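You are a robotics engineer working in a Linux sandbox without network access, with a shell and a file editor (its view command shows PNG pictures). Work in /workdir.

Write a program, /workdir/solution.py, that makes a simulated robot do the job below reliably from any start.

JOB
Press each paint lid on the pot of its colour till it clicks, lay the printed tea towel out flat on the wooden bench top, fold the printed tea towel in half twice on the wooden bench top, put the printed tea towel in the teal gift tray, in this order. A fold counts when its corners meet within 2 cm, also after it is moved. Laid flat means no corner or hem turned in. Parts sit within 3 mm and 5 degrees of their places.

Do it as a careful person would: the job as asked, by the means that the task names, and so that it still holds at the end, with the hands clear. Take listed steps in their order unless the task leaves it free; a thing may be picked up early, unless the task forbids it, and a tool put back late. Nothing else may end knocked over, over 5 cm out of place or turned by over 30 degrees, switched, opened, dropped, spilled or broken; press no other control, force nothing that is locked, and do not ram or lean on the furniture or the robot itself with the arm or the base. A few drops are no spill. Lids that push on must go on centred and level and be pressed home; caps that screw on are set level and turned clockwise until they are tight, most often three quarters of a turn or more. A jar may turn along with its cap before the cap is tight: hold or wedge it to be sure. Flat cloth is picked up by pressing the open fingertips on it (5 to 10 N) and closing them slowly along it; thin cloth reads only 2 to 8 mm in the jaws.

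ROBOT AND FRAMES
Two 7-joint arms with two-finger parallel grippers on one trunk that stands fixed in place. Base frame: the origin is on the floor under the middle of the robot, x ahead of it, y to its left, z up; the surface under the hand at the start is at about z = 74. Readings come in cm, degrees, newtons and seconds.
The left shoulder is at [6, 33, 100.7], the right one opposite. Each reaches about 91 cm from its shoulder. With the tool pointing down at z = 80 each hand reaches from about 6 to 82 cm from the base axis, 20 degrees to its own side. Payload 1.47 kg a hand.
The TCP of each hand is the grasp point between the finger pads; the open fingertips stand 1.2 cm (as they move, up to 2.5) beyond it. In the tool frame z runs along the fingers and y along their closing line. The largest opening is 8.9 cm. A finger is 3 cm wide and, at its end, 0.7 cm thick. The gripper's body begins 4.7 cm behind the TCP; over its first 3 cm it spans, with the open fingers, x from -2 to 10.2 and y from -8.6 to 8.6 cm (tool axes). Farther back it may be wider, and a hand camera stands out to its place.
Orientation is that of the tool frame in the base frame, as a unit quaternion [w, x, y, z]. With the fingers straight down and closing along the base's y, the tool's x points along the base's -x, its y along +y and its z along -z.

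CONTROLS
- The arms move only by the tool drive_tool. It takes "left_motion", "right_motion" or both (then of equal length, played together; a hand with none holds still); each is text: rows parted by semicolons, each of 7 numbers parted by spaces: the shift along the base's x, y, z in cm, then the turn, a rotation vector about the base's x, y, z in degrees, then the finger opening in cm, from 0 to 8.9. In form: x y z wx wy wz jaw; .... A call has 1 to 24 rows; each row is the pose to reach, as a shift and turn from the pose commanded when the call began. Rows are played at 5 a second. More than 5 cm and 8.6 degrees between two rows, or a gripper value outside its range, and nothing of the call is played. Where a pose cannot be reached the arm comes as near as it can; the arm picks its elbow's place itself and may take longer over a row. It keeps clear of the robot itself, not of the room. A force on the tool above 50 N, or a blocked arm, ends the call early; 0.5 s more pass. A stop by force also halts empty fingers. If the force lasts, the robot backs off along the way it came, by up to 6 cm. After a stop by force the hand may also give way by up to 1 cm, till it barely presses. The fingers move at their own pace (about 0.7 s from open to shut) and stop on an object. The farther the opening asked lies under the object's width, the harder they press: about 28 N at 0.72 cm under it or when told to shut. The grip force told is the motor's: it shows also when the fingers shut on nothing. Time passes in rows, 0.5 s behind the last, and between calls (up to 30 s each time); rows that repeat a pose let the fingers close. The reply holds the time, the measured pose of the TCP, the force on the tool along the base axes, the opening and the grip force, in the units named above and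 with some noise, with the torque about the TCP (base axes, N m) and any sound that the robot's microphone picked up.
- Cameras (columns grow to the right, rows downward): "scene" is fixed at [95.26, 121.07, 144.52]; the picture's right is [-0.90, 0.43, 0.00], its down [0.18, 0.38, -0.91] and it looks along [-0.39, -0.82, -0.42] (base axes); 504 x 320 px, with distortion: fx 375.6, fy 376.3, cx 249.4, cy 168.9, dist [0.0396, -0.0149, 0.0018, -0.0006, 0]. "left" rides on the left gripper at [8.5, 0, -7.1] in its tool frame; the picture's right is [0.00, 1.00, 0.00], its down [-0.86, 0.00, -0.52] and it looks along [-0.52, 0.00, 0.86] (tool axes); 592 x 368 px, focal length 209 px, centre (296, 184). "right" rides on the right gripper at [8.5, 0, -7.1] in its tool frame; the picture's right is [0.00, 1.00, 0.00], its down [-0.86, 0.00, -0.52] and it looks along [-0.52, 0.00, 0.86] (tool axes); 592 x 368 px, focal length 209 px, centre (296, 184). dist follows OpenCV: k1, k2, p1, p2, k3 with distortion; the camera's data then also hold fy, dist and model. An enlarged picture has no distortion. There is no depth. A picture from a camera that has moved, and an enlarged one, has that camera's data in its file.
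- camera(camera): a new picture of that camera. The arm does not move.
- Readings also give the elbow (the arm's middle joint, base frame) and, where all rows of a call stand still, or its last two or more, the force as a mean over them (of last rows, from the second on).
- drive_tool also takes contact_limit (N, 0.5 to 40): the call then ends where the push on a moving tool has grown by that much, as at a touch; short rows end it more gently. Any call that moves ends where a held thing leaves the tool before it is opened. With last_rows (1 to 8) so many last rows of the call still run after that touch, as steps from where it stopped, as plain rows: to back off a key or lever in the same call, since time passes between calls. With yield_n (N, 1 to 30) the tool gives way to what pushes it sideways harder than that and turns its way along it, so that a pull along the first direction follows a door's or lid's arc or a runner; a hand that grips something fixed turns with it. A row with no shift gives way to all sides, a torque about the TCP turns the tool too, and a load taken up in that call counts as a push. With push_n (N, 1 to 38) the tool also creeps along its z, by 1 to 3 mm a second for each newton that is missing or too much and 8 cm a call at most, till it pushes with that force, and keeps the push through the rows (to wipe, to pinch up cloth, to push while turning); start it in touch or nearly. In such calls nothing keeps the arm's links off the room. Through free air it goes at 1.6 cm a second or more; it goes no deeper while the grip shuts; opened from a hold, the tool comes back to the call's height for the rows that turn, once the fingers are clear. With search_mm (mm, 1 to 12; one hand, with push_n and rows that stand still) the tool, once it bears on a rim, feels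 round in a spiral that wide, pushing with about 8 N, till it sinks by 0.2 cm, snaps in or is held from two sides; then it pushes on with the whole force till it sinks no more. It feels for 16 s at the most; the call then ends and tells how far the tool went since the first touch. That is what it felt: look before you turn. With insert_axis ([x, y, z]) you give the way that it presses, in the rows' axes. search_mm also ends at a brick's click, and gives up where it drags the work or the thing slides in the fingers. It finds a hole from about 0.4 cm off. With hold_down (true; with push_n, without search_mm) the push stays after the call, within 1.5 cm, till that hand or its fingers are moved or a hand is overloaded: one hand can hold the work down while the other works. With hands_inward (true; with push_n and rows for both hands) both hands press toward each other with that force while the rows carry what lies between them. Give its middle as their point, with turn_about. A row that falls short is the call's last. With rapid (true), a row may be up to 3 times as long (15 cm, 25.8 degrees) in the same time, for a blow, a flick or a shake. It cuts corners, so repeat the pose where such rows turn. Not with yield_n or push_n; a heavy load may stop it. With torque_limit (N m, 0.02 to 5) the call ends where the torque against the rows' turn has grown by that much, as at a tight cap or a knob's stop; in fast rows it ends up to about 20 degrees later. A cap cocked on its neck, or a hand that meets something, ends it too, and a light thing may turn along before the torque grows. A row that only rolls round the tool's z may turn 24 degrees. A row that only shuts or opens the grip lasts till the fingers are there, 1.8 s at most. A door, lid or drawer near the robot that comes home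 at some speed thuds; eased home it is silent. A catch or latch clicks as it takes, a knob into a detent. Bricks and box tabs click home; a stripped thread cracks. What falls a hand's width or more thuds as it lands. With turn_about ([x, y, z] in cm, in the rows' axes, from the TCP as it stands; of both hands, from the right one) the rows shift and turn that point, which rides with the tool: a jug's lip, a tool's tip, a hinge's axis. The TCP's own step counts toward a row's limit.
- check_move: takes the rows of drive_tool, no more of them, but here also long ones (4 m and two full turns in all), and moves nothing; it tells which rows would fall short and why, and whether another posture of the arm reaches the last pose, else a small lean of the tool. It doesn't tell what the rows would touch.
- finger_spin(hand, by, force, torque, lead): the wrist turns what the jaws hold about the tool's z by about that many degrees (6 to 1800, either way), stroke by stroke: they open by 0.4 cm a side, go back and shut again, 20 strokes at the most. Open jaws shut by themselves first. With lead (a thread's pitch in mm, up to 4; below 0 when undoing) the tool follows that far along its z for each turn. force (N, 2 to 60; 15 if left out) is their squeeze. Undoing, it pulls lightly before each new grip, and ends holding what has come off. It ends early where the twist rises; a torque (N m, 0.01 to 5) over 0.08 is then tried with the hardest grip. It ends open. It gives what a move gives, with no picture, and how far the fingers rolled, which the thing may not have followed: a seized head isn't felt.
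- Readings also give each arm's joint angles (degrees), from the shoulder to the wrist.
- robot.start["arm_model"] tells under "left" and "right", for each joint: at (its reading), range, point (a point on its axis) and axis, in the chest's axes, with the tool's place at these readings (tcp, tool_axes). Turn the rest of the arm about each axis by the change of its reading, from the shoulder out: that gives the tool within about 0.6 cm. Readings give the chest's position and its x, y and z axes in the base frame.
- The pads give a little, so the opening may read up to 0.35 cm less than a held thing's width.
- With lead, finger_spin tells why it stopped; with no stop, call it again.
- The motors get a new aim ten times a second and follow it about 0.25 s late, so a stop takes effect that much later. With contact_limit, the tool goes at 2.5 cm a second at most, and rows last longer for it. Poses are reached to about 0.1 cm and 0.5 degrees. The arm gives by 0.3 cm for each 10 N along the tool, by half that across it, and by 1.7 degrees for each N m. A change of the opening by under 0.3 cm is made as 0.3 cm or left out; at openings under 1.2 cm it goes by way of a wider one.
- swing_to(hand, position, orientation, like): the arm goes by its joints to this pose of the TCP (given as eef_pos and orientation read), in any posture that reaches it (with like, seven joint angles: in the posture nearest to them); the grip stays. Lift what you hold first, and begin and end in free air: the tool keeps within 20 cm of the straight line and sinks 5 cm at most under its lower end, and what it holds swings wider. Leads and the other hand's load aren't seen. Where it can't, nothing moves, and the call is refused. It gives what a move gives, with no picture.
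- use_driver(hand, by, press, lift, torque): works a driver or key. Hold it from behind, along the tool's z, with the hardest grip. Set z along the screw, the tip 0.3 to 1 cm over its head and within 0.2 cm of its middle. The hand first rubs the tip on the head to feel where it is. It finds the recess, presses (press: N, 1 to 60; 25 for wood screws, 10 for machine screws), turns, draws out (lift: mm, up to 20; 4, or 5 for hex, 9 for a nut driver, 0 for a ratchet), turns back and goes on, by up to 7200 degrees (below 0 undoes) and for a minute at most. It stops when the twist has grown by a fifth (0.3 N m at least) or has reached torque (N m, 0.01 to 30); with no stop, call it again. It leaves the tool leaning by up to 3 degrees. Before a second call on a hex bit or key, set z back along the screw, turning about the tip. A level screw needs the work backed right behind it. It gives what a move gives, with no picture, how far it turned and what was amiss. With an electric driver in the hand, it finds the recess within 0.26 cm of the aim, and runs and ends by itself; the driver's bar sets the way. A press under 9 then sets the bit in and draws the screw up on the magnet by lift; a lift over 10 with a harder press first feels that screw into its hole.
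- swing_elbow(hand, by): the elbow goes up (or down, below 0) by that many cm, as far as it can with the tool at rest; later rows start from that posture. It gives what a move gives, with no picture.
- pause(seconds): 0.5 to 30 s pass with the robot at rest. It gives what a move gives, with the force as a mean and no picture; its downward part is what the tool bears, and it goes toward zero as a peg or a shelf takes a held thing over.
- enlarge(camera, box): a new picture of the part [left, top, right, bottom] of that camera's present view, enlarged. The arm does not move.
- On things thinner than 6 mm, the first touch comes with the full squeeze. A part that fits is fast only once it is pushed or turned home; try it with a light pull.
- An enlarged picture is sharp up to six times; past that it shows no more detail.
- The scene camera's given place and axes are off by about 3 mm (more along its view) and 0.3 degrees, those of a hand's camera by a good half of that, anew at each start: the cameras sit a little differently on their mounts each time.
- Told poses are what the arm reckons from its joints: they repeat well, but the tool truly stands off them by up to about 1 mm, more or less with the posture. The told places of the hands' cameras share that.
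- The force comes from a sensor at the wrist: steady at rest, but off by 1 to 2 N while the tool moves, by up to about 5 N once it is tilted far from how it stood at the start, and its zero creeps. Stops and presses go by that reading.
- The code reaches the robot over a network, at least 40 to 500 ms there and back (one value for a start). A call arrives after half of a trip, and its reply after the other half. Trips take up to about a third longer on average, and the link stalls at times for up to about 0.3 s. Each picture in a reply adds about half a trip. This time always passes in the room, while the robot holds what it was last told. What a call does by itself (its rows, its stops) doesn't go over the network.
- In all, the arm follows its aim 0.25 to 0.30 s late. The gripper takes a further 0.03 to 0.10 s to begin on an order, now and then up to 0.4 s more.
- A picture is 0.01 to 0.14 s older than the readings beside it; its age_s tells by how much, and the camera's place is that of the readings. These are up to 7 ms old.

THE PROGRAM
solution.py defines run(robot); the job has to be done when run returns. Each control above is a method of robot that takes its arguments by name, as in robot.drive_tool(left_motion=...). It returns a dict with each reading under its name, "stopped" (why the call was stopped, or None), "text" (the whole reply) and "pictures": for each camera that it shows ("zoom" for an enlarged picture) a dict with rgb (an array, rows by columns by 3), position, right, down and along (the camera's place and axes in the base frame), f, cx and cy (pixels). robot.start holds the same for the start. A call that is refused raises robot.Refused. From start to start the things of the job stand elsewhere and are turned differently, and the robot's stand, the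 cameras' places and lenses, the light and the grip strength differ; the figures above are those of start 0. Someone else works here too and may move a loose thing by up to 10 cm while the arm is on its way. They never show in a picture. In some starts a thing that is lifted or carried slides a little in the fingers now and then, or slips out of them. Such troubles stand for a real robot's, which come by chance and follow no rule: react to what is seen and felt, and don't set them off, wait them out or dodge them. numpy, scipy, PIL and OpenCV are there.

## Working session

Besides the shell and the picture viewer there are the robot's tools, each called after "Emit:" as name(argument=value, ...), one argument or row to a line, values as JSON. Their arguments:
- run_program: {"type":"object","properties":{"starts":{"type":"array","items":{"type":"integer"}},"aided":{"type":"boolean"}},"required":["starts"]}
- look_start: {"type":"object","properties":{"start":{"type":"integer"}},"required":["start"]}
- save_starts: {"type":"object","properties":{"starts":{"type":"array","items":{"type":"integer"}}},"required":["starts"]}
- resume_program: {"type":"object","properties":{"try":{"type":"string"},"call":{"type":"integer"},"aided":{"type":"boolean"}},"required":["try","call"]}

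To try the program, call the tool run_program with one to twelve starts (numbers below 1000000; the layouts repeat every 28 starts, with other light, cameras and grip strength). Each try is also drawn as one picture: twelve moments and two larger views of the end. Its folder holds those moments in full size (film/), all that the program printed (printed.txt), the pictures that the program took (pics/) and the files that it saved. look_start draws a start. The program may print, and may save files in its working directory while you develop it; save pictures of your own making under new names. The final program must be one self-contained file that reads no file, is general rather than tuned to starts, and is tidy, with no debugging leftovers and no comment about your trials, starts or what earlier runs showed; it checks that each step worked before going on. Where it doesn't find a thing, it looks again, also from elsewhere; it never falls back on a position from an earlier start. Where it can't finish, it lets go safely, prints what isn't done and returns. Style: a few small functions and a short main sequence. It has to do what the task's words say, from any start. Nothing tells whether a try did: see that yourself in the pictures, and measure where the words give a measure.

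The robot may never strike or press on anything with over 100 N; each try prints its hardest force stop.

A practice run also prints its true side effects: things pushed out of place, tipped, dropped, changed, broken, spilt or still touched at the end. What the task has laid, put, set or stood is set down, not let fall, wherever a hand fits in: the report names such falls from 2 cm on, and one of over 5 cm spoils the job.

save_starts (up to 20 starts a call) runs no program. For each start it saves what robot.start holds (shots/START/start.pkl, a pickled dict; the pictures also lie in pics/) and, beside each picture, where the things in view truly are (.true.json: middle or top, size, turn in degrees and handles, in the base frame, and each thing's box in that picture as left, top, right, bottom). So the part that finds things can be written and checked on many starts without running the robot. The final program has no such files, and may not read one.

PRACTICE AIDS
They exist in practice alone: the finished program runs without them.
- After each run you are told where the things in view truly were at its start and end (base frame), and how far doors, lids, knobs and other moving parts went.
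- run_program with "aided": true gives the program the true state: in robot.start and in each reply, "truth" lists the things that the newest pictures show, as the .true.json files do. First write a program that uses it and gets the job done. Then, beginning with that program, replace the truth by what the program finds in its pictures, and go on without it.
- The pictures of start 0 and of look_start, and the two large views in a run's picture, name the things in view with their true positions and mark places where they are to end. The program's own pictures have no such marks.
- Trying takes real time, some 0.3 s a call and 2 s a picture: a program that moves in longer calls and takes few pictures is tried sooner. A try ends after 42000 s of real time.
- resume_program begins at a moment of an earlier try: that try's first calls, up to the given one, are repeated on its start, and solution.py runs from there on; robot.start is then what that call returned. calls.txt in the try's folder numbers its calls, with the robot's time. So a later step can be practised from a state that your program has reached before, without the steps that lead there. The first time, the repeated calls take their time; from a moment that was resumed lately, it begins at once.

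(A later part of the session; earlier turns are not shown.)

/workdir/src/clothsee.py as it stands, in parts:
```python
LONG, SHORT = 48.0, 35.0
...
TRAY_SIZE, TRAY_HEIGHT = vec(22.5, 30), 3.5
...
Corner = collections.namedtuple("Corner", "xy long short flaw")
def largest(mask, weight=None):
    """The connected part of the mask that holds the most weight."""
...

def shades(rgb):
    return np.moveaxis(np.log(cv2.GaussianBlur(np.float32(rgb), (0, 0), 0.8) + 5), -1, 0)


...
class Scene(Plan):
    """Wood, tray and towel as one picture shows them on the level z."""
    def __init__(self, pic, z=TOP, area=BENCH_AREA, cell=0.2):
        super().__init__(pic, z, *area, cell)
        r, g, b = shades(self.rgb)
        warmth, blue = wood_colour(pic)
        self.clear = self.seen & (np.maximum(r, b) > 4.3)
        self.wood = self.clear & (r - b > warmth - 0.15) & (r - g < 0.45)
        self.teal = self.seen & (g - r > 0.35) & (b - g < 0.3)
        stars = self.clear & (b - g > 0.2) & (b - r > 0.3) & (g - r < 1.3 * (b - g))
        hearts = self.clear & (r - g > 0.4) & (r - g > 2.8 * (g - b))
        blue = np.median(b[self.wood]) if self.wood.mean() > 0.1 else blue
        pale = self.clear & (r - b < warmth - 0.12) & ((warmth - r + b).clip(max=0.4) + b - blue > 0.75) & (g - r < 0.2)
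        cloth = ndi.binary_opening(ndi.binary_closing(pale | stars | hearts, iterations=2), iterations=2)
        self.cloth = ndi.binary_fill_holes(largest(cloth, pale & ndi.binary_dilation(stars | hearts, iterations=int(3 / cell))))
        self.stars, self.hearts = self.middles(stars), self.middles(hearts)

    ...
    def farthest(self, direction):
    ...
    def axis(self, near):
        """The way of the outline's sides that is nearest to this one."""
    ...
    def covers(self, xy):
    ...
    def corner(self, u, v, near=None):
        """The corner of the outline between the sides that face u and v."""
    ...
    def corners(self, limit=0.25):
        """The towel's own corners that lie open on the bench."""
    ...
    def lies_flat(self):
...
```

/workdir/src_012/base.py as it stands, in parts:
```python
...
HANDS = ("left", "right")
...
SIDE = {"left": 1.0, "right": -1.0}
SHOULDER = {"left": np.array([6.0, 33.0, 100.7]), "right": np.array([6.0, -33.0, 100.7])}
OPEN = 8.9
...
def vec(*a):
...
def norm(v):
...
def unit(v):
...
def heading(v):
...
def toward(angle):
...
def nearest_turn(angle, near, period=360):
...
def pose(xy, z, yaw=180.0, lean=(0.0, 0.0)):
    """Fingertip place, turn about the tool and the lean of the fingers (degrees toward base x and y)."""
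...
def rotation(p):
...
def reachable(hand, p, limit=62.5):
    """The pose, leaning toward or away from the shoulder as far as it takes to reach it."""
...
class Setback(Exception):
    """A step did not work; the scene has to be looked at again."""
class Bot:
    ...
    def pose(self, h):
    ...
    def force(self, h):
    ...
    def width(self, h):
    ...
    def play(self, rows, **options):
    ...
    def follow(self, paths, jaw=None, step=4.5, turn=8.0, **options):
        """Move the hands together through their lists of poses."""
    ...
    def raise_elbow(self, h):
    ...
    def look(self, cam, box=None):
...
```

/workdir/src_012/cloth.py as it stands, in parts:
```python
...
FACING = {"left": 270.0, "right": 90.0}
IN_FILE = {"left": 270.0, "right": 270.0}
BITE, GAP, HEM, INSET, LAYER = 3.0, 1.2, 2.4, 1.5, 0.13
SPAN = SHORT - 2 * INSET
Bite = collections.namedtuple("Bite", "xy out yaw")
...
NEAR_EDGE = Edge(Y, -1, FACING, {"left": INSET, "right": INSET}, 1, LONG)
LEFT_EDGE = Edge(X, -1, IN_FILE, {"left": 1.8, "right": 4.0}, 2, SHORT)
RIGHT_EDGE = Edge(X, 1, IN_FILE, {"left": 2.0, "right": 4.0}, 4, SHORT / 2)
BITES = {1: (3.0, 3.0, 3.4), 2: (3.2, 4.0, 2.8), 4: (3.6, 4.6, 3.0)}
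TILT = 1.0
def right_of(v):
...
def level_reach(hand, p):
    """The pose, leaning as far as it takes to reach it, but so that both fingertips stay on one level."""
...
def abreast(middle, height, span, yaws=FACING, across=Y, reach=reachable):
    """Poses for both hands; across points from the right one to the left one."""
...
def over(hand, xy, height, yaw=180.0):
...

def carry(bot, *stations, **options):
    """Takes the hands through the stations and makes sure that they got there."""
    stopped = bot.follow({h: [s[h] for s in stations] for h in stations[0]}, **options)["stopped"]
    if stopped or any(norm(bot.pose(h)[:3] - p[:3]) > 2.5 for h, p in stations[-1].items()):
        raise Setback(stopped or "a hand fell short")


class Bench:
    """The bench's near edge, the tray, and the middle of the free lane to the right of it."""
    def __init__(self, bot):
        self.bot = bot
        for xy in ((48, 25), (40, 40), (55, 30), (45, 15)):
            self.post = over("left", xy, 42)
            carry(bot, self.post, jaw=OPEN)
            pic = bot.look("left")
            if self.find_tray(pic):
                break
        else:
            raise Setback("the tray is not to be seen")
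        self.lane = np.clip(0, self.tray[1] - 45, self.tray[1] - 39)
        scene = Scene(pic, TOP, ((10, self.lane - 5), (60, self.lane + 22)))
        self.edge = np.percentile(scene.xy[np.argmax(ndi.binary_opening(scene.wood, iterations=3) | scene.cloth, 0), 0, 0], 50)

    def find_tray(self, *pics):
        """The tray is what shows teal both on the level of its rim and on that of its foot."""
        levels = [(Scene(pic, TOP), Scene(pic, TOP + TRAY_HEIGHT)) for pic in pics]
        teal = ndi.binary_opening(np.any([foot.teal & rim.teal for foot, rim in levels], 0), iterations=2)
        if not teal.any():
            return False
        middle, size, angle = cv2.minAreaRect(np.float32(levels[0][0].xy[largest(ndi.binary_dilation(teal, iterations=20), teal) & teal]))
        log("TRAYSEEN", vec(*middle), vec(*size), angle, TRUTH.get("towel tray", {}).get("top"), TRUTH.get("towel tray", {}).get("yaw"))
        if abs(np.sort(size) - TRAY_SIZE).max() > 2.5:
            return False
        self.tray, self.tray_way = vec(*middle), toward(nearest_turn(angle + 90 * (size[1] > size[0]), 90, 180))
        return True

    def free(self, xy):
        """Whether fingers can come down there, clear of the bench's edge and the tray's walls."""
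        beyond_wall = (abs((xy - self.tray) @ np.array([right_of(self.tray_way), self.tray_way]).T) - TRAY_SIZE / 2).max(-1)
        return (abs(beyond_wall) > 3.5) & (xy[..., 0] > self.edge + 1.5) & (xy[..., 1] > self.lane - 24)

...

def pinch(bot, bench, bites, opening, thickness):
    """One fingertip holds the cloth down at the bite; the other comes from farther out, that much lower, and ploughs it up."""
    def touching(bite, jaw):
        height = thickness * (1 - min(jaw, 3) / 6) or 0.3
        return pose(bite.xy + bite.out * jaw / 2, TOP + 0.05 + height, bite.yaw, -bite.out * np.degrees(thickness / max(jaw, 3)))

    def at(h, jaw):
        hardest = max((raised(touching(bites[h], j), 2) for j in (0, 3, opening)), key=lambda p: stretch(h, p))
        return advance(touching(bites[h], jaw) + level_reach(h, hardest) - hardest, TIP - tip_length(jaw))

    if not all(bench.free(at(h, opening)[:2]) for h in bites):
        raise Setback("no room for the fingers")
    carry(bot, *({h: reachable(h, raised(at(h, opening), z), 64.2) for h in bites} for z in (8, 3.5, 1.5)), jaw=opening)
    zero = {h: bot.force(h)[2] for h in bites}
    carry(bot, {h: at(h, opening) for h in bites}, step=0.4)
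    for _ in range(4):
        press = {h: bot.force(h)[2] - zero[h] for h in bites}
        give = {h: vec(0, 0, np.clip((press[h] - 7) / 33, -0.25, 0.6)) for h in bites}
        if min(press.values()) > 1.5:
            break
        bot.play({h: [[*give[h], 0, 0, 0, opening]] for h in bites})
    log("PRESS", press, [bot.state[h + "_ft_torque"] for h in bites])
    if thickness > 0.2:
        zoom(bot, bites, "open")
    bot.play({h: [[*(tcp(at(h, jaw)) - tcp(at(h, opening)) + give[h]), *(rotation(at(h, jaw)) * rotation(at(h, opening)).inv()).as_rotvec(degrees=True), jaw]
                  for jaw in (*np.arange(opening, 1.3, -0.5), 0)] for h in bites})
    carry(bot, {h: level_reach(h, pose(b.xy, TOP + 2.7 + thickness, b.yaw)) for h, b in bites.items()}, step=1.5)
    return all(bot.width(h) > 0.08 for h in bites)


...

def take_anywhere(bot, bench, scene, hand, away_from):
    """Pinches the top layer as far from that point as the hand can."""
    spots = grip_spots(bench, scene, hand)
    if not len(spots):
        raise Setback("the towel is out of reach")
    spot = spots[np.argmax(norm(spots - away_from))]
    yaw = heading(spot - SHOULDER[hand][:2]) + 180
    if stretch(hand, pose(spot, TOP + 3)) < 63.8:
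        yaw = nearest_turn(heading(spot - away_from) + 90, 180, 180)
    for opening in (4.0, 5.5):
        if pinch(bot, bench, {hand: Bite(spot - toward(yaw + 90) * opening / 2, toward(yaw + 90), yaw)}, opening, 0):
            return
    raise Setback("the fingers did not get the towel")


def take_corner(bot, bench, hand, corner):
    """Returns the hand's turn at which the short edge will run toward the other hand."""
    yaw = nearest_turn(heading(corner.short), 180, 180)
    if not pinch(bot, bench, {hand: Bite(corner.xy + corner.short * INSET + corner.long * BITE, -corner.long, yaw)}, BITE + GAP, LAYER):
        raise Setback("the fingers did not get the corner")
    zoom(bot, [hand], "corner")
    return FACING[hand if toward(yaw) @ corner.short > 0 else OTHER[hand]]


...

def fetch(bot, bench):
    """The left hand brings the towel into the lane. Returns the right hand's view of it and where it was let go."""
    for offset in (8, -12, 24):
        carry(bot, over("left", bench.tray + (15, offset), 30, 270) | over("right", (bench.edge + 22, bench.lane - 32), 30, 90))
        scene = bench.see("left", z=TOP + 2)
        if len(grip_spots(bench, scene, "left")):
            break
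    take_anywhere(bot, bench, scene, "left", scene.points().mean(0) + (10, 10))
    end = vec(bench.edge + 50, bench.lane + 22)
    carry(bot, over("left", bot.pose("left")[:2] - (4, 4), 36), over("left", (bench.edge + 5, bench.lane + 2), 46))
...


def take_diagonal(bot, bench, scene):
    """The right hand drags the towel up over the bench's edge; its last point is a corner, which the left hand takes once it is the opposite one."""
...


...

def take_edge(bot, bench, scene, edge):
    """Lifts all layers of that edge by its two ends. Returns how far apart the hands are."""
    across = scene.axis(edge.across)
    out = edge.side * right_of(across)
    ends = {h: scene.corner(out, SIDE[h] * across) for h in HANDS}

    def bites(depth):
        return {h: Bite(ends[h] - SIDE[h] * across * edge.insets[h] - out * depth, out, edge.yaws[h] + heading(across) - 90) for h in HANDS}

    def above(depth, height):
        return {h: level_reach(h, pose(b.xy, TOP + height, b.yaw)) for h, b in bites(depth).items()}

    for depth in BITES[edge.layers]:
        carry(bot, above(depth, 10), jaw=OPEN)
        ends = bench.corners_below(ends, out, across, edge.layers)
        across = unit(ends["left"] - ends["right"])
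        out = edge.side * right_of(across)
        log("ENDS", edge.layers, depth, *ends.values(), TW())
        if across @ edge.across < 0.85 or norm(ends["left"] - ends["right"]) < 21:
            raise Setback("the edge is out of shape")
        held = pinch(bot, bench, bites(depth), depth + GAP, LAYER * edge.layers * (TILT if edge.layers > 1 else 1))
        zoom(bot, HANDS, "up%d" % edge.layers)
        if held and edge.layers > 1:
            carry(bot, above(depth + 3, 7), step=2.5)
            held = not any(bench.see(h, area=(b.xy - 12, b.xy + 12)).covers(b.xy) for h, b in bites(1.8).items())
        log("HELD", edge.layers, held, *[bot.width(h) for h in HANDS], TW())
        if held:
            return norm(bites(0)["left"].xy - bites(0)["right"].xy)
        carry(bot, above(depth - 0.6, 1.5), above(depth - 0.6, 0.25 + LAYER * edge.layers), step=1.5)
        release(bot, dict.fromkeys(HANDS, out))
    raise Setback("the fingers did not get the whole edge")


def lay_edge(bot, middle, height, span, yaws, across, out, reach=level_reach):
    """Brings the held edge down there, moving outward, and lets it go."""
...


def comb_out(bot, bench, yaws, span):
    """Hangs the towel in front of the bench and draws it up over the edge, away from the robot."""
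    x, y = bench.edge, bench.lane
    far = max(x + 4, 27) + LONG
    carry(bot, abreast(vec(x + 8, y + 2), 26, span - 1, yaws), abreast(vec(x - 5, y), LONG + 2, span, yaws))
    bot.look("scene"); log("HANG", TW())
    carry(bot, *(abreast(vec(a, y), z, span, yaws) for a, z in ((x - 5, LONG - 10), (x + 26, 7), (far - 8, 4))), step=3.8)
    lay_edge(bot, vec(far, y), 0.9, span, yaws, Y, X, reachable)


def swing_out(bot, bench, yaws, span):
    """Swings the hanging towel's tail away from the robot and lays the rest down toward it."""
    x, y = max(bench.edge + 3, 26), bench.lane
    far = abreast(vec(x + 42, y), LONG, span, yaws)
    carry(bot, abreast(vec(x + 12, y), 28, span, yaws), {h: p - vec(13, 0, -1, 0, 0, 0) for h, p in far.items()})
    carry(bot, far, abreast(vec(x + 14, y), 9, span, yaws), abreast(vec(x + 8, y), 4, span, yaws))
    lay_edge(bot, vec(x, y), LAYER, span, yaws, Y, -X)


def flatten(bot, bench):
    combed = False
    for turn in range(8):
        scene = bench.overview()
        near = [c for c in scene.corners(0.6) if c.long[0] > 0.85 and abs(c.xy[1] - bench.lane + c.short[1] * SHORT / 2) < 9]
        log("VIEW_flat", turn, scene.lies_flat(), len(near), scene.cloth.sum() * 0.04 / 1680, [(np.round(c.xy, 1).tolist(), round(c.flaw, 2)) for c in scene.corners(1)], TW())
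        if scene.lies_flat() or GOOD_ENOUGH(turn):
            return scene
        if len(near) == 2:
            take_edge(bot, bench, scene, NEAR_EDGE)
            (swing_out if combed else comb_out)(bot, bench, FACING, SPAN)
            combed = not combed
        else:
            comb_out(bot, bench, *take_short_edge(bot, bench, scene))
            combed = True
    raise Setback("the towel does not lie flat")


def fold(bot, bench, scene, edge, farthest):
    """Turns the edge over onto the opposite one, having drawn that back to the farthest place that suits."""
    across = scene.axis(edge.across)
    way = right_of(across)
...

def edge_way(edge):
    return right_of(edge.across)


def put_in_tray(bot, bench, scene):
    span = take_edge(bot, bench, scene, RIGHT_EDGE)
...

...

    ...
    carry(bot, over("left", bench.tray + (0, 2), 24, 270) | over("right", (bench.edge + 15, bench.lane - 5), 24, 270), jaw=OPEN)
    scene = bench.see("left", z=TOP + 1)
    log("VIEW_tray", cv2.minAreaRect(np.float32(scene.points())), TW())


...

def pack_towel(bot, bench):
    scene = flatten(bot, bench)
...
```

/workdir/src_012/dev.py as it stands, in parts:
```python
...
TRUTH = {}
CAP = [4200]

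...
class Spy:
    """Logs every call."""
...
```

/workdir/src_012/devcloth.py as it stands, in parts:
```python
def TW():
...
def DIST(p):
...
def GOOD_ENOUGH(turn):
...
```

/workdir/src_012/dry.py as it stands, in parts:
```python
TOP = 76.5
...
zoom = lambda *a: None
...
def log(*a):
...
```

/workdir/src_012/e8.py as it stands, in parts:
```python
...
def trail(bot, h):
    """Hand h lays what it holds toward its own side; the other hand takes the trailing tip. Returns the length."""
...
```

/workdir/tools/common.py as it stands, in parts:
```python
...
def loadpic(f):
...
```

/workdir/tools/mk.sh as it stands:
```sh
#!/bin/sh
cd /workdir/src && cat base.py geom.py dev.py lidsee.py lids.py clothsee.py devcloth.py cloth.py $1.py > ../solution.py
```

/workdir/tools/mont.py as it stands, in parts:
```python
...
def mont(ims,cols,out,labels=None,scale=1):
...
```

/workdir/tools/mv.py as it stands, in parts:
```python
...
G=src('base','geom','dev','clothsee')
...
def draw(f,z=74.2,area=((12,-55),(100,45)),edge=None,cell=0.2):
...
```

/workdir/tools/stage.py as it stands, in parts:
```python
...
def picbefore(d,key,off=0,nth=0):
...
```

View /workdir/tmp/a.png

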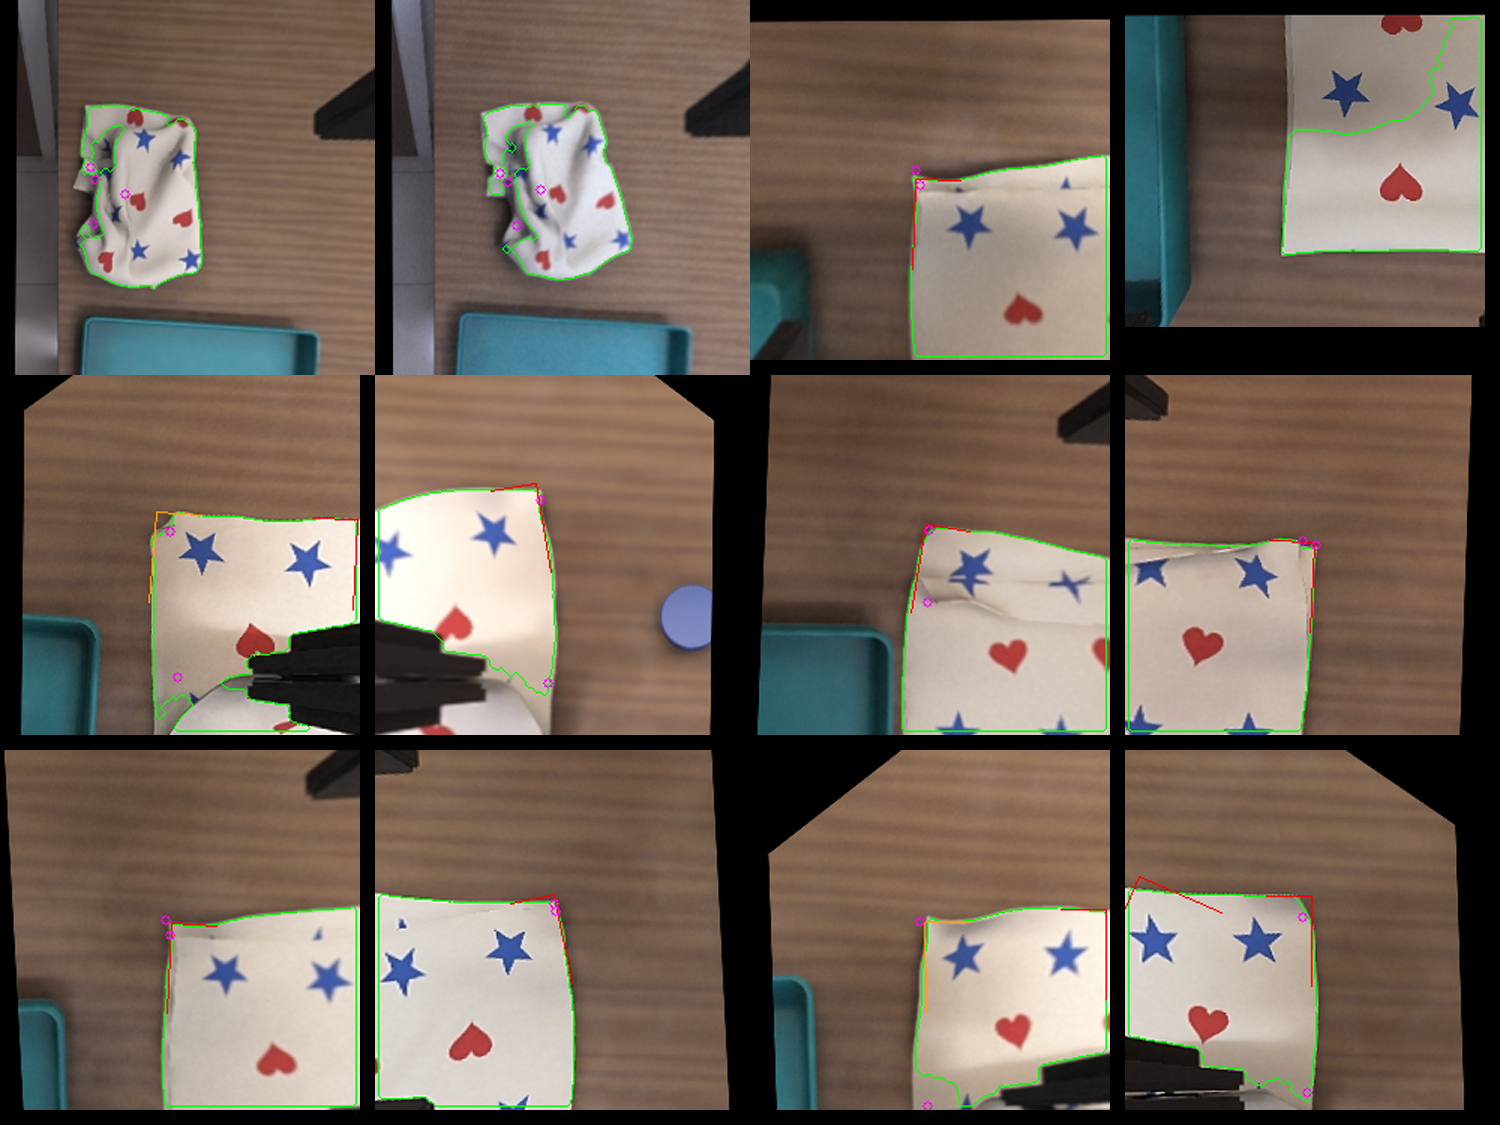

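```bash
cd /workdir && python - <<'EOF'
s=open('src/clothsee.py').read()
a=s.index('        pale = self.clear'); b=s.index('        self.stars, self.hearts =')
s=s[:a]+'''        paleness = np.where(self.clear & (r - b < warmth - 0.1) & (g - r < 0.2), (warmth - r + b).clip(max=0.4) + b - blue, 0)
        pale, marks = paleness > 0.8, stars | hearts
        sure = ndi.binary_closing(pale | marks, iterations=2)
        cloth = ndi.binary_opening(sure | flooded(self.rgb, sure, paleness < 0.25) & (paleness > 0.45), iterations=2)
        self.cloth = ndi.binary_fill_holes(largest(cloth, pale & ndi.maximum_filter(marks, int(5 / cell))))
'''+s[b:]
s=s.replace('''def shades(rgb):''','''def flooded(rgb, inside, outside):
    """The inside, grown up to the sharpest edges that part it from the outside."""
    return cv2.watershed(np.uint8(rgb), np.int32(np.where(inside, 2, outside))) == 2


def shades(rgb):''')
open('src/clothsee.py','w').write(s)
EOF
cat > tmp/t12.py <<'EOF'
import sys; sys.path.insert(0,'/workdir/tools')
from mv import *
D='/workdir/runs/012_start'
def w(x,y,r=9): return ((x-r,y-r),(x+r,y+r))
def pics(s): return [p for p in sorted(glob.glob(f'/workdir/runs/012_start{s}/pics/*.png')) if not os.path.basename(p).startswith('000')]
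f=picbefore(D+'25','SETBACK the towel is not',0); pic=loadpic(f); print(G['wood_colour'](pic))
P=G['Plan'](pic,74.3,*w(42,15,12),0.1); r,g,b=G['shades'](P.rgb)
for x in (40,45,50,53):
    i=int((x-30)*10); print(x,[(round(float((r-b)[i,j]),2),round(float(b[i,j]),2)) for j in (30,80,120,150,170)])
ims=[draw(pics(4)[3],76,w(70,25,24)),draw(f,74.3,w(42,15,12),cell=.1),draw(picbefore(D+'1','EARS',0,1),74.3,w(56,0,24)),draw(picbefore(D+'25','EARS',0,0),74.3,w(56,5,24)),draw(picbefore(D+'20','TIP',0,1),74.3,w(46,-5,24)),draw(picbefore(D+'25','TAILS',-1),74.3,w(61,15,12),cell=.1)]
mont(ims,6,'/workdir/tmp/a.png',None,1.1)
EOF
python tmp/t12.py
```

```text
(np.float32(0.35602236), np.float32(4.358221))
40 [(0.11, 5.18), (0.09, 5.21), (0.07, 5.21), (0.3, 4.49), (0.29, 4.4)]
45 [(0.12, 5.06), (0.13, 4.99), (0.09, 5.06), (0.35, 4.2), (0.31, 4.18)]
50 [(0.16, 4.96), (0.16, 4.87), (0.16, 4.78), (0.39, 4.05), (0.33, 4.09)]
53 [(0.16, 4.68), (0.16, 4.55), (0.11, 4.58), (0.39, 3.82), (0.36, 3.74)]
```

View /workdir/tmp/a.png

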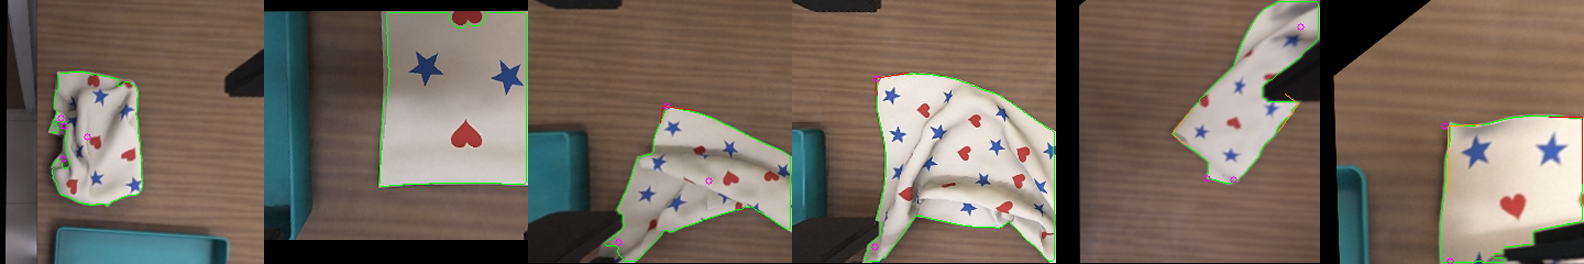

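```bash
cd /workdir && python - <<'EOF'
s=open('src/cloth.py').read()
def swap(start,end,new):
    global s
    a=s.index(start); b=s.index(end,a) if end else len(s)
    s=s[:a]+new+s[b:]

swap('        self.lane = np.clip','    def find_tray','''        self.lane = np.clip(0, self.tray[1] - 45, self.tray[1] - 39)
        scene = Scene(pic, TOP, ((10, self.lane - 5), (60, self.lane + 22)))
        self.edge = np.median(scene.xy[np.argmax(ndi.binary_opening(scene.wood, iterations=3) | scene.cloth, 0), 0, 0])
        self.area = vec(self.edge, self.lane - 27), vec(self.edge + 76, self.tray[1] + 24)

''')
swap('    def free(self, xy):','def pinch','''    def free(self, xy, margin):
        """Whether these places keep that far from the bench's edge and the tray's walls."""
        beyond_wall = (abs((xy - self.tray) @ np.array([right_of(self.tray_way), self.tray_way]).T) - TRAY_SIZE / 2).max(-1)
        return (abs(beyond_wall) > margin) & (xy > self.area[0] + margin - (2, 0)).all(-1)

    def has_room(self, bite, opening):
        return self.free(np.linspace(bite.xy, bite.xy + bite.out * (opening + 0.3)), 1.9).all()

    def see(self, hand, around=None, radius=9, height=0.2):
        if around is None:
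            return Scene(self.bot.look(hand), TOP + height, self.area)
        return Scene(self.bot.look(hand), TOP + height, (np.maximum(around - radius, self.area[0]), around + radius), 0.1 if radius < 15 else 0.2)

    def overview(self):
        carry(self.bot, self.post | over("right", (self.edge + 27, self.lane - 8), 34, 90), jaw=OPEN)
        self.find_tray(self.bot.look("left"))
        return self.see("right")

    def corners_below(self, guesses, out, across, layers):
        """Each hand's close view of the corner under it."""
        return {h: self.see(h, xy, height=0.1 + LAYER * layers).corner(out, SIDE[h] * across) for h, xy in guesses.items()}


''')
swap('    if not all(bench.free(at(h','    carry(bot, *({h: reach','''    if not all(bench.has_room(bite, opening) for bite in bites.values()):
        raise Setback("no room for the fingers")
''')
swap('    carry(bot, {h: level_reach(h, pose(b.xy, TOP + 2.7','def take_anywhere','''    bot.follow({h: [level_reach(h, pose(b.xy, TOP + 2.7 + thickness, b.yaw))] for h, b in bites.items()}, step=1.5)
    return all(0.15 < bot.width(h) < 2.5 for h in bites)


def release(bot, outs):
    """Opens outward, so that the hem between the fingers falls that way, and pats it flat with the inner finger."""
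    rows = {}
    for h, out in outs.items():
        way, back = rotation(bot.pose(h)).apply([[0, 1, 0], [0, 0, -1]])
        way *= np.sign(way[:2] @ out)
        steps = (1.3, 0, 0), (2.3, 0, 0.5), (3.4, 0, 0.9), (3.4, 0, 0.9), (2.4, 1, 0.8), (1.4, 2, 0.2), (1.4, 2, 0), (1.4, 2, 1), (1.4, 2, 5.5)
        rows[h] = [[*(way * jaw / 2 + vec(*out, 0) * ahead + back * rise), 0, 0, 0, jaw] for jaw, ahead, rise in steps]
    bot.play(rows)


def grip_spots(bench, scene, hand):
    points = scene.xy[ndi.distance_transform_edt(scene.cloth) * scene.cell > 2.6]
    return points[bench.free(points, 5.2) & (abs(norm(points - SHOULDER[hand][:2]) - 49) < 29) & (SIDE[hand] * (points[:, 1] - bench.lane) > -20)]


''')
swap('def take_corner','def fetch','''def take_corner(bot, bench, hand, corner, depth, yaw):
    bite = Bite(corner.xy + corner.short * INSET + corner.long * depth, -corner.long, nearest_turn(heading(corner.short), yaw, 180))
    held = bench.has_room(bite, depth + GAP) and pinch(bot, bench, {hand: bite}, depth + GAP, LAYER)
    zoom(bot, [hand], "corner")
    return held


def drop_end(bot, hand):
    carry(bot, over(hand, bot.pose(hand), 2.5, bot.pose(hand)[3]), step=3)
    bot.play({hand: [[0, 0, rise, 0, 0, 0, 3.5] for rise in (0, 3, 7)]})


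''')
swap('def take_diagonal','def take_edge','''def trail(bot, bench, scene, away_from):
    """The right hand drags the towel up over the bench's edge, so that a corner comes last. Returns how far it went."""
    start, end = vec(bench.edge - 5, min(bench.lane + 10, 0)), vec(bench.edge + 57, bench.lane - 13)
    take_anywhere(bot, bench, scene, "right", away_from)
    carry(bot, over("right", bot.pose("right"), 15), over("right", (bench.edge + 13, bench.lane), 50), over("right", start, 58))
    carry(bot, over("right", start, 44), over("right", (start + end) / 2, 20), over("right", end, 8), over("right", end - (17, 9), 17), step=4.2)
    bot.raise_elbow("right")
    return start, end


def take_tip(bot, bench, start, end):
    """The left hand takes the trailing corner, if that is far enough from the right one."""
    for depth in BITES[1]:
        carry(bot, over("left", start + (17, 0), 23, 270), jaw=OPEN)
        scene = bench.see("left", start + (17, -7), 22)
        tip = scene.farthest(start - end)
        inward = unit(scene.points()[norm(scene.points() - tip) < 8].mean(0) - tip)
        seen = [c for c in scene.corners() if norm(c.xy - tip) < 4]
        log("TIP", depth, norm(tip - end), [(np.round(c.xy, 1).tolist(), round(c.flaw, 2)) for c in scene.corners(1)], bot.width("right"), DIST(bot.pose("right")), DIST(vec(*tip, TOP)))
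        if norm(tip - end) < 42:
            return False
        if take_corner(bot, bench, "left", seen[0] if seen else Corner(tip - right_of(inward) * INSET, inward, right_of(inward), 1), depth, 240):
            return True
    return False


def take_diagonal(bot, bench, scene):
    scene, end = (scene, scene.points().mean(0)) if len(grip_spots(bench, scene, "right")) else fetch(bot, bench)
    for _ in range(4):
        start, end = trail(bot, bench, scene, end)
        if take_tip(bot, bench, start, end):
            return
        carry(bot, bench.post | over("right", end - (10, 0), 6), jaw={"left": OPEN})
        drop_end(bot, "right")
        scene = bench.overview()
    raise Setback("no two opposite corners found")


def take_ear(bot, bench):
    """Laid down by its diagonal the towel shows its other corners; the right hand changes to the one next to the left hand."""
    span, y, near = norm(bot.pose("left")[:3] - bot.pose("right")[:3]), bench.lane - 3, max(bench.edge + 6, 29)
    carry(bot, abreast(vec(near + 22, y), 33, span, CROSSWISE))
    carry(bot, *(abreast(vec(near + x, y), z, span, CROSSWISE) for x, z in ((33, 32), (6, 7), (0, 4.5))), step=4)
    bot.play({"right": [[0, 0, rise, 0, 0, 0, 3.5] for rise in (0, 3, 7)]})
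    hold = bot.pose("left")[:2]
    for depth in BITES[1]:
        carry(bot, over("right", hold + (24, -19), 24, 90), jaw=OPEN)
        scene = bench.see("right", hold + (28, -12), 22)
        points = scene.points()
        ear = points[np.argmax(points @ toward(25) - 3 * (norm(points - hold) - SHORT).clip(0))]
        short = unit(hold - ear)
        log("EARS", ear, norm(hold - ear), [(np.round(c.xy, 1).tolist(), round(c.flaw, 2), round(heading(c.short) - heading(short))) for c in scene.corners(1)], DIST(bot.pose("left")), DIST(vec(*ear, TOP)))
        seen = [c for c in scene.corners() if norm(c.xy - ear) < 6 and c.short @ short > 0.6]
        if take_corner(bot, bench, "right", seen[0] if seen else Corner(ear, -right_of(short), short, 1), depth, 160):
            return
    raise Setback("the fingers did not get the corner")


def untwist(bot, bench):
    """Pulls the held edge taut. Returns the turn that it pulls the left hand to, and the span between the hands."""
    middle, span = vec(bench.edge + 14, bench.lane + 2), 20.0
    carry(bot, abreast(middle, 27, span, CROSSWISE))
    slack, twist = bot.force("left")[1], bot.state["left_ft_torque"][2]
    while span < SPAN + 1 and slack - bot.force("left")[1] < 4:
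        span += 2.5 if span < 27 else 1.2
        carry(bot, abreast(middle, 27, span, CROSSWISE))
    log("NOTE U%.1f/%.1f/%.2f" % (span, slack - bot.force("left")[1], bot.state["left_ft_torque"][2] - twist))
    bot.look("scene"); log("TAUT", TW())
    return FACING | {"left": 270 if bot.state["left_ft_torque"][2] > twist else 90}, min(span, SPAN)


''')
swap('def take_edge','def lay_edge','''def take_edge(bot, bench, scene, edge):
    """Lifts all layers of that edge by its two ends. Returns how far apart the hands are."""
    across = scene.axis(edge.across)
    out = edge.side * right_of(across)
    ends = {h: scene.corner(out, SIDE[h] * across) for h in HANDS}

    def bites(depth):
        return {h: Bite(ends[h] - SIDE[h] * across * edge.insets[h] - out * depth, out, edge.yaws[h] + heading(across) - 90) for h in HANDS}

    def above(depth, height):
        return {h: level_reach(h, pose(b.xy, TOP + height, b.yaw)) for h, b in bites(depth).items()}

    for depth in BITES[edge.layers]:
        carry(bot, above(depth, 10), jaw=OPEN)
        ends = bench.corners_below(ends, out, across, edge.layers)
        across = unit(ends["left"] - ends["right"])
        out = edge.side * right_of(across)
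        log("ENDS", edge.layers, depth, *ends.values(), TW())
        if across @ edge.across < 0.85 or norm(ends["left"] - ends["right"]) < 21:
            raise Setback("the edge is out of shape")
        held = pinch(bot, bench, bites(depth), depth + GAP, LAYER * edge.layers * (TILT if edge.layers > 1 else 1))
        zoom(bot, HANDS, "up%d" % edge.layers)
        if held and edge.layers > 1:
            carry(bot, above(depth + 3, 7), step=2.5)
            held = not any(bench.see(h, b.xy, 12).covers(b.xy) for h, b in bites(1.8).items())
        log("HELD", edge.layers, held, *[bot.width(h) for h in HANDS], TW())
        if held:
            return (SHORT if edge.layers == 1 else norm(ends["left"] - ends["right"])) - sum(edge.insets.values())
        carry(bot, above(depth - 0.6, 1.5), above(depth - 0.6, 0.25 + LAYER * edge.layers), step=1.5)
        release(bot, dict.fromkeys(HANDS, out))
    raise Setback("the fingers did not get the whole edge")


''')
swap('def comb_out','def edge_way','''def comb_out(bot, bench, yaws, span):
    """Hangs the towel in front of the bench and draws it up over the edge, away from the robot."""
    start, end = vec(bench.edge - 5, bench.lane), vec(max(bench.edge + 4.5, 27) + LONG, bench.lane)
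    end[1] += np.clip(2 * (norm(end + (-HEM, SPAN / 2) - SHOULDER["left"][:2]) - 81.5), 0, 8)
    carry(bot, abreast(start + (15, 2), 30, span - 1, {h: (bot.pose(h)[3] + yaws[h]) / 2 for h in HANDS}), abreast(start, LONG + 2, span, yaws))
    bot.look("scene"); log("HANG", TW())
    carry(bot, *(abreast(xy, z, span, yaws) for xy, z in ((start, LONG - 10), (start + (31, 0), 7), (end - (8, 0), 4))), step=3.8)
    lay_edge(bot, end, 0.6, span, yaws, Y, X, lambda h, p: reachable(h, p, 63.2))


def flatten(bot, bench):
    for turn in range(8):
        scene = bench.overview()
        near = [c for c in scene.corners(0.6) if c.long[0] > 0.85 and abs(c.xy[1] - bench.lane + c.short[1] * SHORT / 2) < 10
                and bench.has_room(Bite(c.xy + c.short * LOOSE_EDGE.insets["left"], -c.long, 0), GAP + 0.3)]
        log("VIEW_flat", turn, scene.lies_flat(), len(near), scene.cloth.sum() * 0.04 / 1680, [(np.round(c.xy, 1).tolist(), round(c.flaw, 2)) for c in scene.corners(1)], TW())
        if len(near) == 2 and (scene.lies_flat() or GOOD_ENOUGH(turn)):
            return scene
        if len(near) == 2:
            comb_out(bot, bench, FACING, take_edge(bot, bench, scene, LOOSE_EDGE))
        else:
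            take_diagonal(bot, bench, scene)
            take_ear(bot, bench)
            comb_out(bot, bench, *untwist(bot, bench))
    raise Setback("the towel does not lie flat")


def fold(bot, bench, scene, edge, place):
    """Draws the towel by the edge till the opposite one is at that place, and turns the edge over onto it."""
    across, way = edge.across, right_of(edge.across)
    span = take_edge(bot, bench, scene, edge)
    tails = {h: place + SIDE[h] * across * (span + sum(edge.insets.values())) / 2 for h in HANDS}
    high = edge.length / 2 - BITE

    def goal():
        return np.mean([tails[h] - SIDE[h] * across * edge.insets[h] for h in HANDS], 0)

    arc = (edge.length / 2 + 0.6 * high, high), (edge.length / 2 - 2, high - 1.5), (HEM + 6, 7)
    carry(bot, *(abreast(goal() - way * back, height, span, edge.yaws, across) for back, height in arc), step=3)
    seen = bench.corners_below(tails, way, across, edge.layers)
    log("TAILS", edge.layers, *tails.values(), *seen.values(), span, TW())
    if abs(norm(seen["left"] - seen["right"]) - norm(tails["left"] - tails["right"])) > 4:
        raise Setback("the lower half is out of shape")
    tails, across = seen, unit(seen["left"] - seen["right"])
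    lay_edge(bot, goal(), 2 * LAYER * edge.layers, span, edge.yaws, across, right_of(across))
    carry(bot, abreast(goal() - way * HEM, 10, span, edge.yaws, across), jaw=OPEN)
    after = bench.corners_below(tails, way, across, 2 * edge.layers)
    log("LAID", edge.layers, *after.values(), TW())
    scene = bench.overview()
    log("VIEW_fold", edge.layers, cv2.minAreaRect(np.float32(scene.points())), TW())
    return scene


''')
swap('def edge_way','def put_in_tray','')
s=s.replace('bench.see("left", z=TOP + 2)','bench.see("left", height=2)').replace('bench.see("left", z=TOP + 1)','bench.see("left", height=1)')
s=s.replace('IN_FILE = {','CROSSWISE = {"left": 180.0, "right": 90.0}\nIN_FILE = {')
s=s.replace('LEFT_EDGE = Edge','LOOSE_EDGE = NEAR_EDGE._replace(insets={"left": 2.5, "right": 2.5})\nLEFT_EDGE = Edge',1)
s=s.replace('BITES = {1: (3.0, 3.0, 3.4)','BITES = {1: (3.0, 3.4, 3.8)')
swap('def pack_towel',None,'''def fold_across(bot, bench, scene):
    middle = scene.points().mean(0)
    return fold(bot, bench, scene, LEFT_EDGE, vec(middle[0], max(middle[1] - SHORT / 2, min(-17, bench.tray[1] - 20 - SHORT / 2))))


def pack_towel(bot, bench):
    scene = flatten(bot, bench)
    scene = fold(bot, bench, scene, NEAR_EDGE, vec(max(bench.edge + 4, 32) + LONG / 2, bench.lane))
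    scene = fold_across(bot, bench, scene)
    put_in_tray(bot, bench, scene)
''')
open('src/cloth.py','w').write(s)
EOF
cat > src/e10.py <<'EOF'


def main(robot):
    bot = Bot(Spy(robot))
    bench = Bench(bot)
    log("BENCH", bench.edge, bench.lane, TRUTH["wooden bench top"]["top"][0] - 40)
    scene = bench.overview()
    if scene.cloth.sum() * 0.04 > 650:
        scene = fold_across(bot, bench, scene)
    put_in_tray(bot, bench, scene)


def run(robot):
    try:
        main(robot)
    except Exception:
        log(_tb.format_exc())
EOF
cat src/dry.py; cat tmp/t6.py
```

```text
TOP = 76.5
W = {}
_log = log
_init = Plan.__init__
Bot.width = lambda self, h: 0.2
zoom = lambda *a: None


def fake_look(self, cam, box=None):
    if cam == "scene":
        return None
    p = self.pose(cam); R = rotation(p)
    return dict(position=tcp(p) + R.apply([8.5, 0, -7.1]), right=R.apply([0, 1, 0]), down=R.apply([-.856, 0, -.517]), along=R.apply([-.517, 0, .856]), f=209, cx=296, cy=184, rgb=np.zeros((240, 592, 3), np.uint8))


Bot.look = fake_look


def paint(self, pic, z, low, high, cell):
    _init(self, pic, z, low, high, cell)
    xy = self.xy; rgb = self.rgb
    rgb[:] = 60
    rgb[xy[..., 0] > W["xn"]] = (140, 110, 88)
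    rgb[(abs(xy - W["tray"]) < TRAY_SIZE / 2).all(-1)] = (20, 130, 140)
    o, u, v, a, b = W["towel"]
    q = (xy - o) @ np.array([u, v]).T
    m = (q > 0).all(-1) & (q < (a, b)).all(-1)
    rgb[m] = 235
    rgb[m & (norm((q - STARS[0] + (5.33, 3.5)) % (10.67, 7) - (5.33, 3.5)) < 1.2)] = (50, 80, 190)
    rgb[m & (norm((q - HEARTS[0] + (5.33, 3.5)) % (10.67, 7) - (5.33, 3.5)) < 1.2) & (q[..., 1] > 3) & (q[..., 1] < 32)] = (200, 50, 50)
    rgb[~self.seen] = 0


Plan.__init__ = paint


def log(*a):
    _log(*a)
    b = W.get("bench"); k = str(a[0])
    if k.startswith("#") and b:
        _log("    elbows", b.bot.state["left_elbow"], b.bot.state["right_elbow"], b.bot.state["left_joint angles"], b.bot.state["right_joint angles"])
    if k == "PRESS":
        W["n"] += 1
        if W["n"] == 1:
            W["towel"] = vec(b.edge + 24, b.lane + 2), toward(25), toward(115), 33, 14
        if W["n"] == 2:
            W["towel"] = vec(b.edge + 16, b.lane - 5), toward(-20), toward(70), 33, 14
        if W["n"] == 3:
            s = 1 if START % 2 else -1
            W["towel"] = vec(b.edge + 7, min(b.lane + 10, 0) - 4), toward(-20 - 36 * s), toward(-20 + 54 * s), 30, 20
        if W["n"] == 4:
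            W["towel"] = vec(max(b.edge + 4, 29) + 27, b.lane + 2), toward(234), toward(144), 30, 30
        if W["n"] == 5:
            W["towel"] = vec(max(b.edge + 4, 27), b.lane - 17.5), X, Y, 40, 35
        if W["n"] == 6:
            W["towel"] = vec(max(b.edge + 3, 26), b.lane - 17.5), X, Y, 48, 35
        if W["n"] == 7:
            W["towel"] = vec(max(b.edge + 3, 32), b.lane - 17.5), X, Y, 24, 35
        if W["n"] == 8:
            W["towel"] = vec(max(b.edge + 3, 32), max(b.lane - 17.5, -max(17, 37 - b.tray[1]))), X, Y, 24, 17.5
            Scene.covers = lambda *a: False


def run(robot):
    try:
        bot = Bot(Spy(robot))
        W.update(xn=TRUTH["wooden bench top"]["top"][0] - 40, tray=vec(*TRUTH["towel tray"]["top"][:2]), n=0)
        W["towel"] = vec(*TRUTH["printed tea towel"]["centre"][:2]) - (10, 7), X, Y, 20, 14
        W["bench"] = bench = Bench(bot)
        log("BENCH", bench.edge, bench.lane, bench.tray, bench.tray_way)
        bot.go("right", pose((38, -46), 114, 340), pose((58, bench.lane - 36), 85, 180))
        pack_towel(bot, bench)
        log("DONE")
    except Exception:
        log(_tb.format_exc())
import sys; sys.path.insert(0,'tools')
from fake import *
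g={}; exec(open('solution.py').read(),g)
g['run'](Fake(int(sys.argv[1])))
```

```bash
cd /workdir && python - <<'EOF'
s=open('src/cloth.py').read()
s=s.replace("margin - (2, 0))","margin - (2.5, 0))")
s=s.replace('middle, span = vec(bench.edge + 14, bench.lane + 2), 20.0','middle, span = vec(bench.edge + 14, bench.lane + 2), np.clip(apart(bot), 19, 26)')
s=s.replace('norm(bot.pose("left")[:3] - bot.pose("right")[:3])','apart(bot)')
s=s.replace('def carry(','''def apart(bot):
    return norm(bot.pose("left")[:3] - bot.pose("right")[:3])


def carry(''')
s=s.replace("if len(near) == 2 and (scene.lies_flat()","if turn and len(near) == 2 and (scene.lies_flat()")
open('src/cloth.py','w').write(s)
EOF
tools/mk.sh dry && python tmp/t6.py 25 2>&1 | grep -v "^#\|elbows" | cut -c1-160 | tail -32; tools/mk.sh e10
```

```text
Traceback (most recent call last):
  File "<string>", line 1156, in run
  File "<string>", line 744, in __init__
  File "<string>", line 755, in find_tray
  File "<string>", line 584, in __init__
  File "<string>", line 573, in wood_colour
Setback: the bench is not to be seen
```

```bash
cd /workdir && echo '
wood_colour = lambda pic: (np.log(145 / 93), np.log(93))' >> src/dry.py && tools/mk.sh dry && python tmp/t6.py 25 2>&1 | grep -v "^#\|elbows\|TRAYSEEN\|PRESS" | cut -c1-120 | tail -32; tools/mk.sh e10
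```

```text
FETCHED TW [[81.1, 53.1, 74.1], [73.6, 52.7, 74.1], [77.7, 48.5, 74.8], [79.5, 52.5, 75.3]] 0.21 top 80.3
TIP 3.0 41.66 [([48.5, -6.5], np.float64(0.0)), ([53.2, 6.6], np.float64(0.0))] 0.2 [79.5, 78.6, 74.6, 78.5] [67.6, 63.9
TIP 3.0 50.87 [([39.5, -4.0], np.float64(0.0)), ([54.6, 7.6], np.float64(0.45))] 0.2 [79.5, 78.6, 74.6, 78.5] [70.7, 66.
EARS [63.2, 0.51] 28.38 [([63.3, 0.5], np.float64(0.0), -7)] [58.1, 52.5, 52.5, 56.4] [55.6, 53.3, 50.2, 54.5]
NOTE U33.3/0.0/0.00
TAUT TW [[81.1, 53.1, 74.1], [73.6, 52.7, 74.1], [77.7, 48.5, 74.8], [79.5, 52.5, 75.3]] 0.21 top 80.3
HANG TW [[81.1, 53.1, 74.1], [73.6, 52.7, 74.1], [77.7, 48.5, 74.8], [79.5, 52.5, 75.3]] 0.21 top 80.3
VIEW_flat 1 False 2 0.83 [([36.4, -18.9], np.float64(0.0)), ([36.4, 15.9], np.float64(0.0))] TW [[81.1, 53.1, 74.1], [73
ENDS 1 3.0 [36.4, 16.0] [36.4, -19.0] TW [[81.1, 53.1, 74.1], [73.6, 52.7, 74.1], [77.7, 48.5, 74.8], [79.5, 52.5, 75.3]
HELD 1 True 0.2 0.2 TW [[81.1, 53.1, 74.1], [73.6, 52.7, 74.1], [77.7, 48.5, 74.8], [79.5, 52.5, 75.3]] 0.21 top 80.3
HANG TW [[81.1, 53.1, 74.1], [73.6, 52.7, 74.1], [77.7, 48.5, 74.8], [79.5, 52.5, 75.3]] 0.21 top 80.3
VIEW_flat 2 True 2 1.0 [([35.4, -18.9], np.float64(0.0)), ([35.4, 15.9], np.float64(0.0)), ([83.2, -18.9], np.float64(0.
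ENDS 1 3.0 [35.4, 16.0] [35.4, -19.0] TW [[81.1, 53.1, 74.1], [73.6, 52.7, 74.1], [77.7, 48.5, 74.8], [79.5, 52.5, 75.3]
HELD 1 True 0.2 0.2 TW [[81.1, 53.1, 74.1], [73.6, 52.7, 74.1], [77.7, 48.5, 74.8], [79.5, 52.5, 75.3]] 0.21 top 80.3
TAILS 1 [60.4, 16.0] [60.4, -19.0] [59.3, 16.0] [59.3, -19.0] 32.0 TW [[81.1, 53.1, 74.1], [73.6, 52.7, 74.1], [77.7, 48
LAID 1 [59.3, 16.0] [59.3, -19.0] TW [[81.1, 53.1, 74.1], [73.6, 52.7, 74.1], [77.7, 48.5, 74.8], [79.5, 52.5, 75.3]] 0.
VIEW_fold 1 ((47.30000305175781, -1.5), (34.79999923706055, 23.799999237060547), 90.0) TW [[81.1, 53.1, 74.1], [73.6, 52
ENDS 2 3.2 [59.3, 16.0] [35.4, 16.0] TW [[81.1, 53.1, 74.1], [73.6, 52.7, 74.1], [77.7, 48.5, 74.8], [79.5, 52.5, 75.3]]
HELD 2 True 0.2 0.2 TW [[81.1, 53.1, 74.1], [73.6, 52.7, 74.1], [77.7, 48.5, 74.8], [79.5, 52.5, 75.3]] 0.21 top 80.3
TAILS 2 [59.25, -17.0] [35.35, -17.0] [59.35, -17.0] [35.4, -17.0] 18.1 TW [[81.1, 53.1, 74.1], [73.6, 52.7, 74.1], [77.
LAID 2 [59.35, -17.0] [35.4, -17.0] TW [[81.1, 53.1, 74.1], [73.6, 52.7, 74.1], [77.7, 48.5, 74.8], [79.5, 52.5, 75.3]] 
VIEW_fold 2 ((47.30000305175781, -8.199999809265137), (17.399999618530273, 23.799999237060547), 90.0) TW [[81.1, 53.1, 7
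ENDS 4 3.6 [59.3, -17.0] [35.4, -17.0] TW [[81.1, 53.1, 74.1], [73.6, 52.7, 74.1], [77.7, 48.5, 74.8], [79.5, 52.5, 75.3
HELD 4 True 0.2 0.2 TW [[81.1, 53.1, 74.1], [73.6, 52.7, 74.1], [77.7, 48.5, 74.8], [79.5, 52.5, 75.3]] 0.21 top 80.3
TRAYAGAIN True TW [[81.1, 53.1, 74.1], [73.6, 52.7, 74.1], [77.7, 48.5, 74.8], [79.5, 52.5, 75.3]] 0.21 top 80.3
Traceback (most recent call last):
  File "<string>", line 1159, in run
  File "<string>", line 1085, in pack_towel
  File "<string>", line 1062, in put_in_tray
  File "<string>", line 604, in points
Setback: the towel is not to be seen
```

```bash
cd /workdir && sed -i 's/CAP = \[4200\]/CAP = [4800]/' src/dev.py && tools/mk.sh e9
```

```text
(no output)
```

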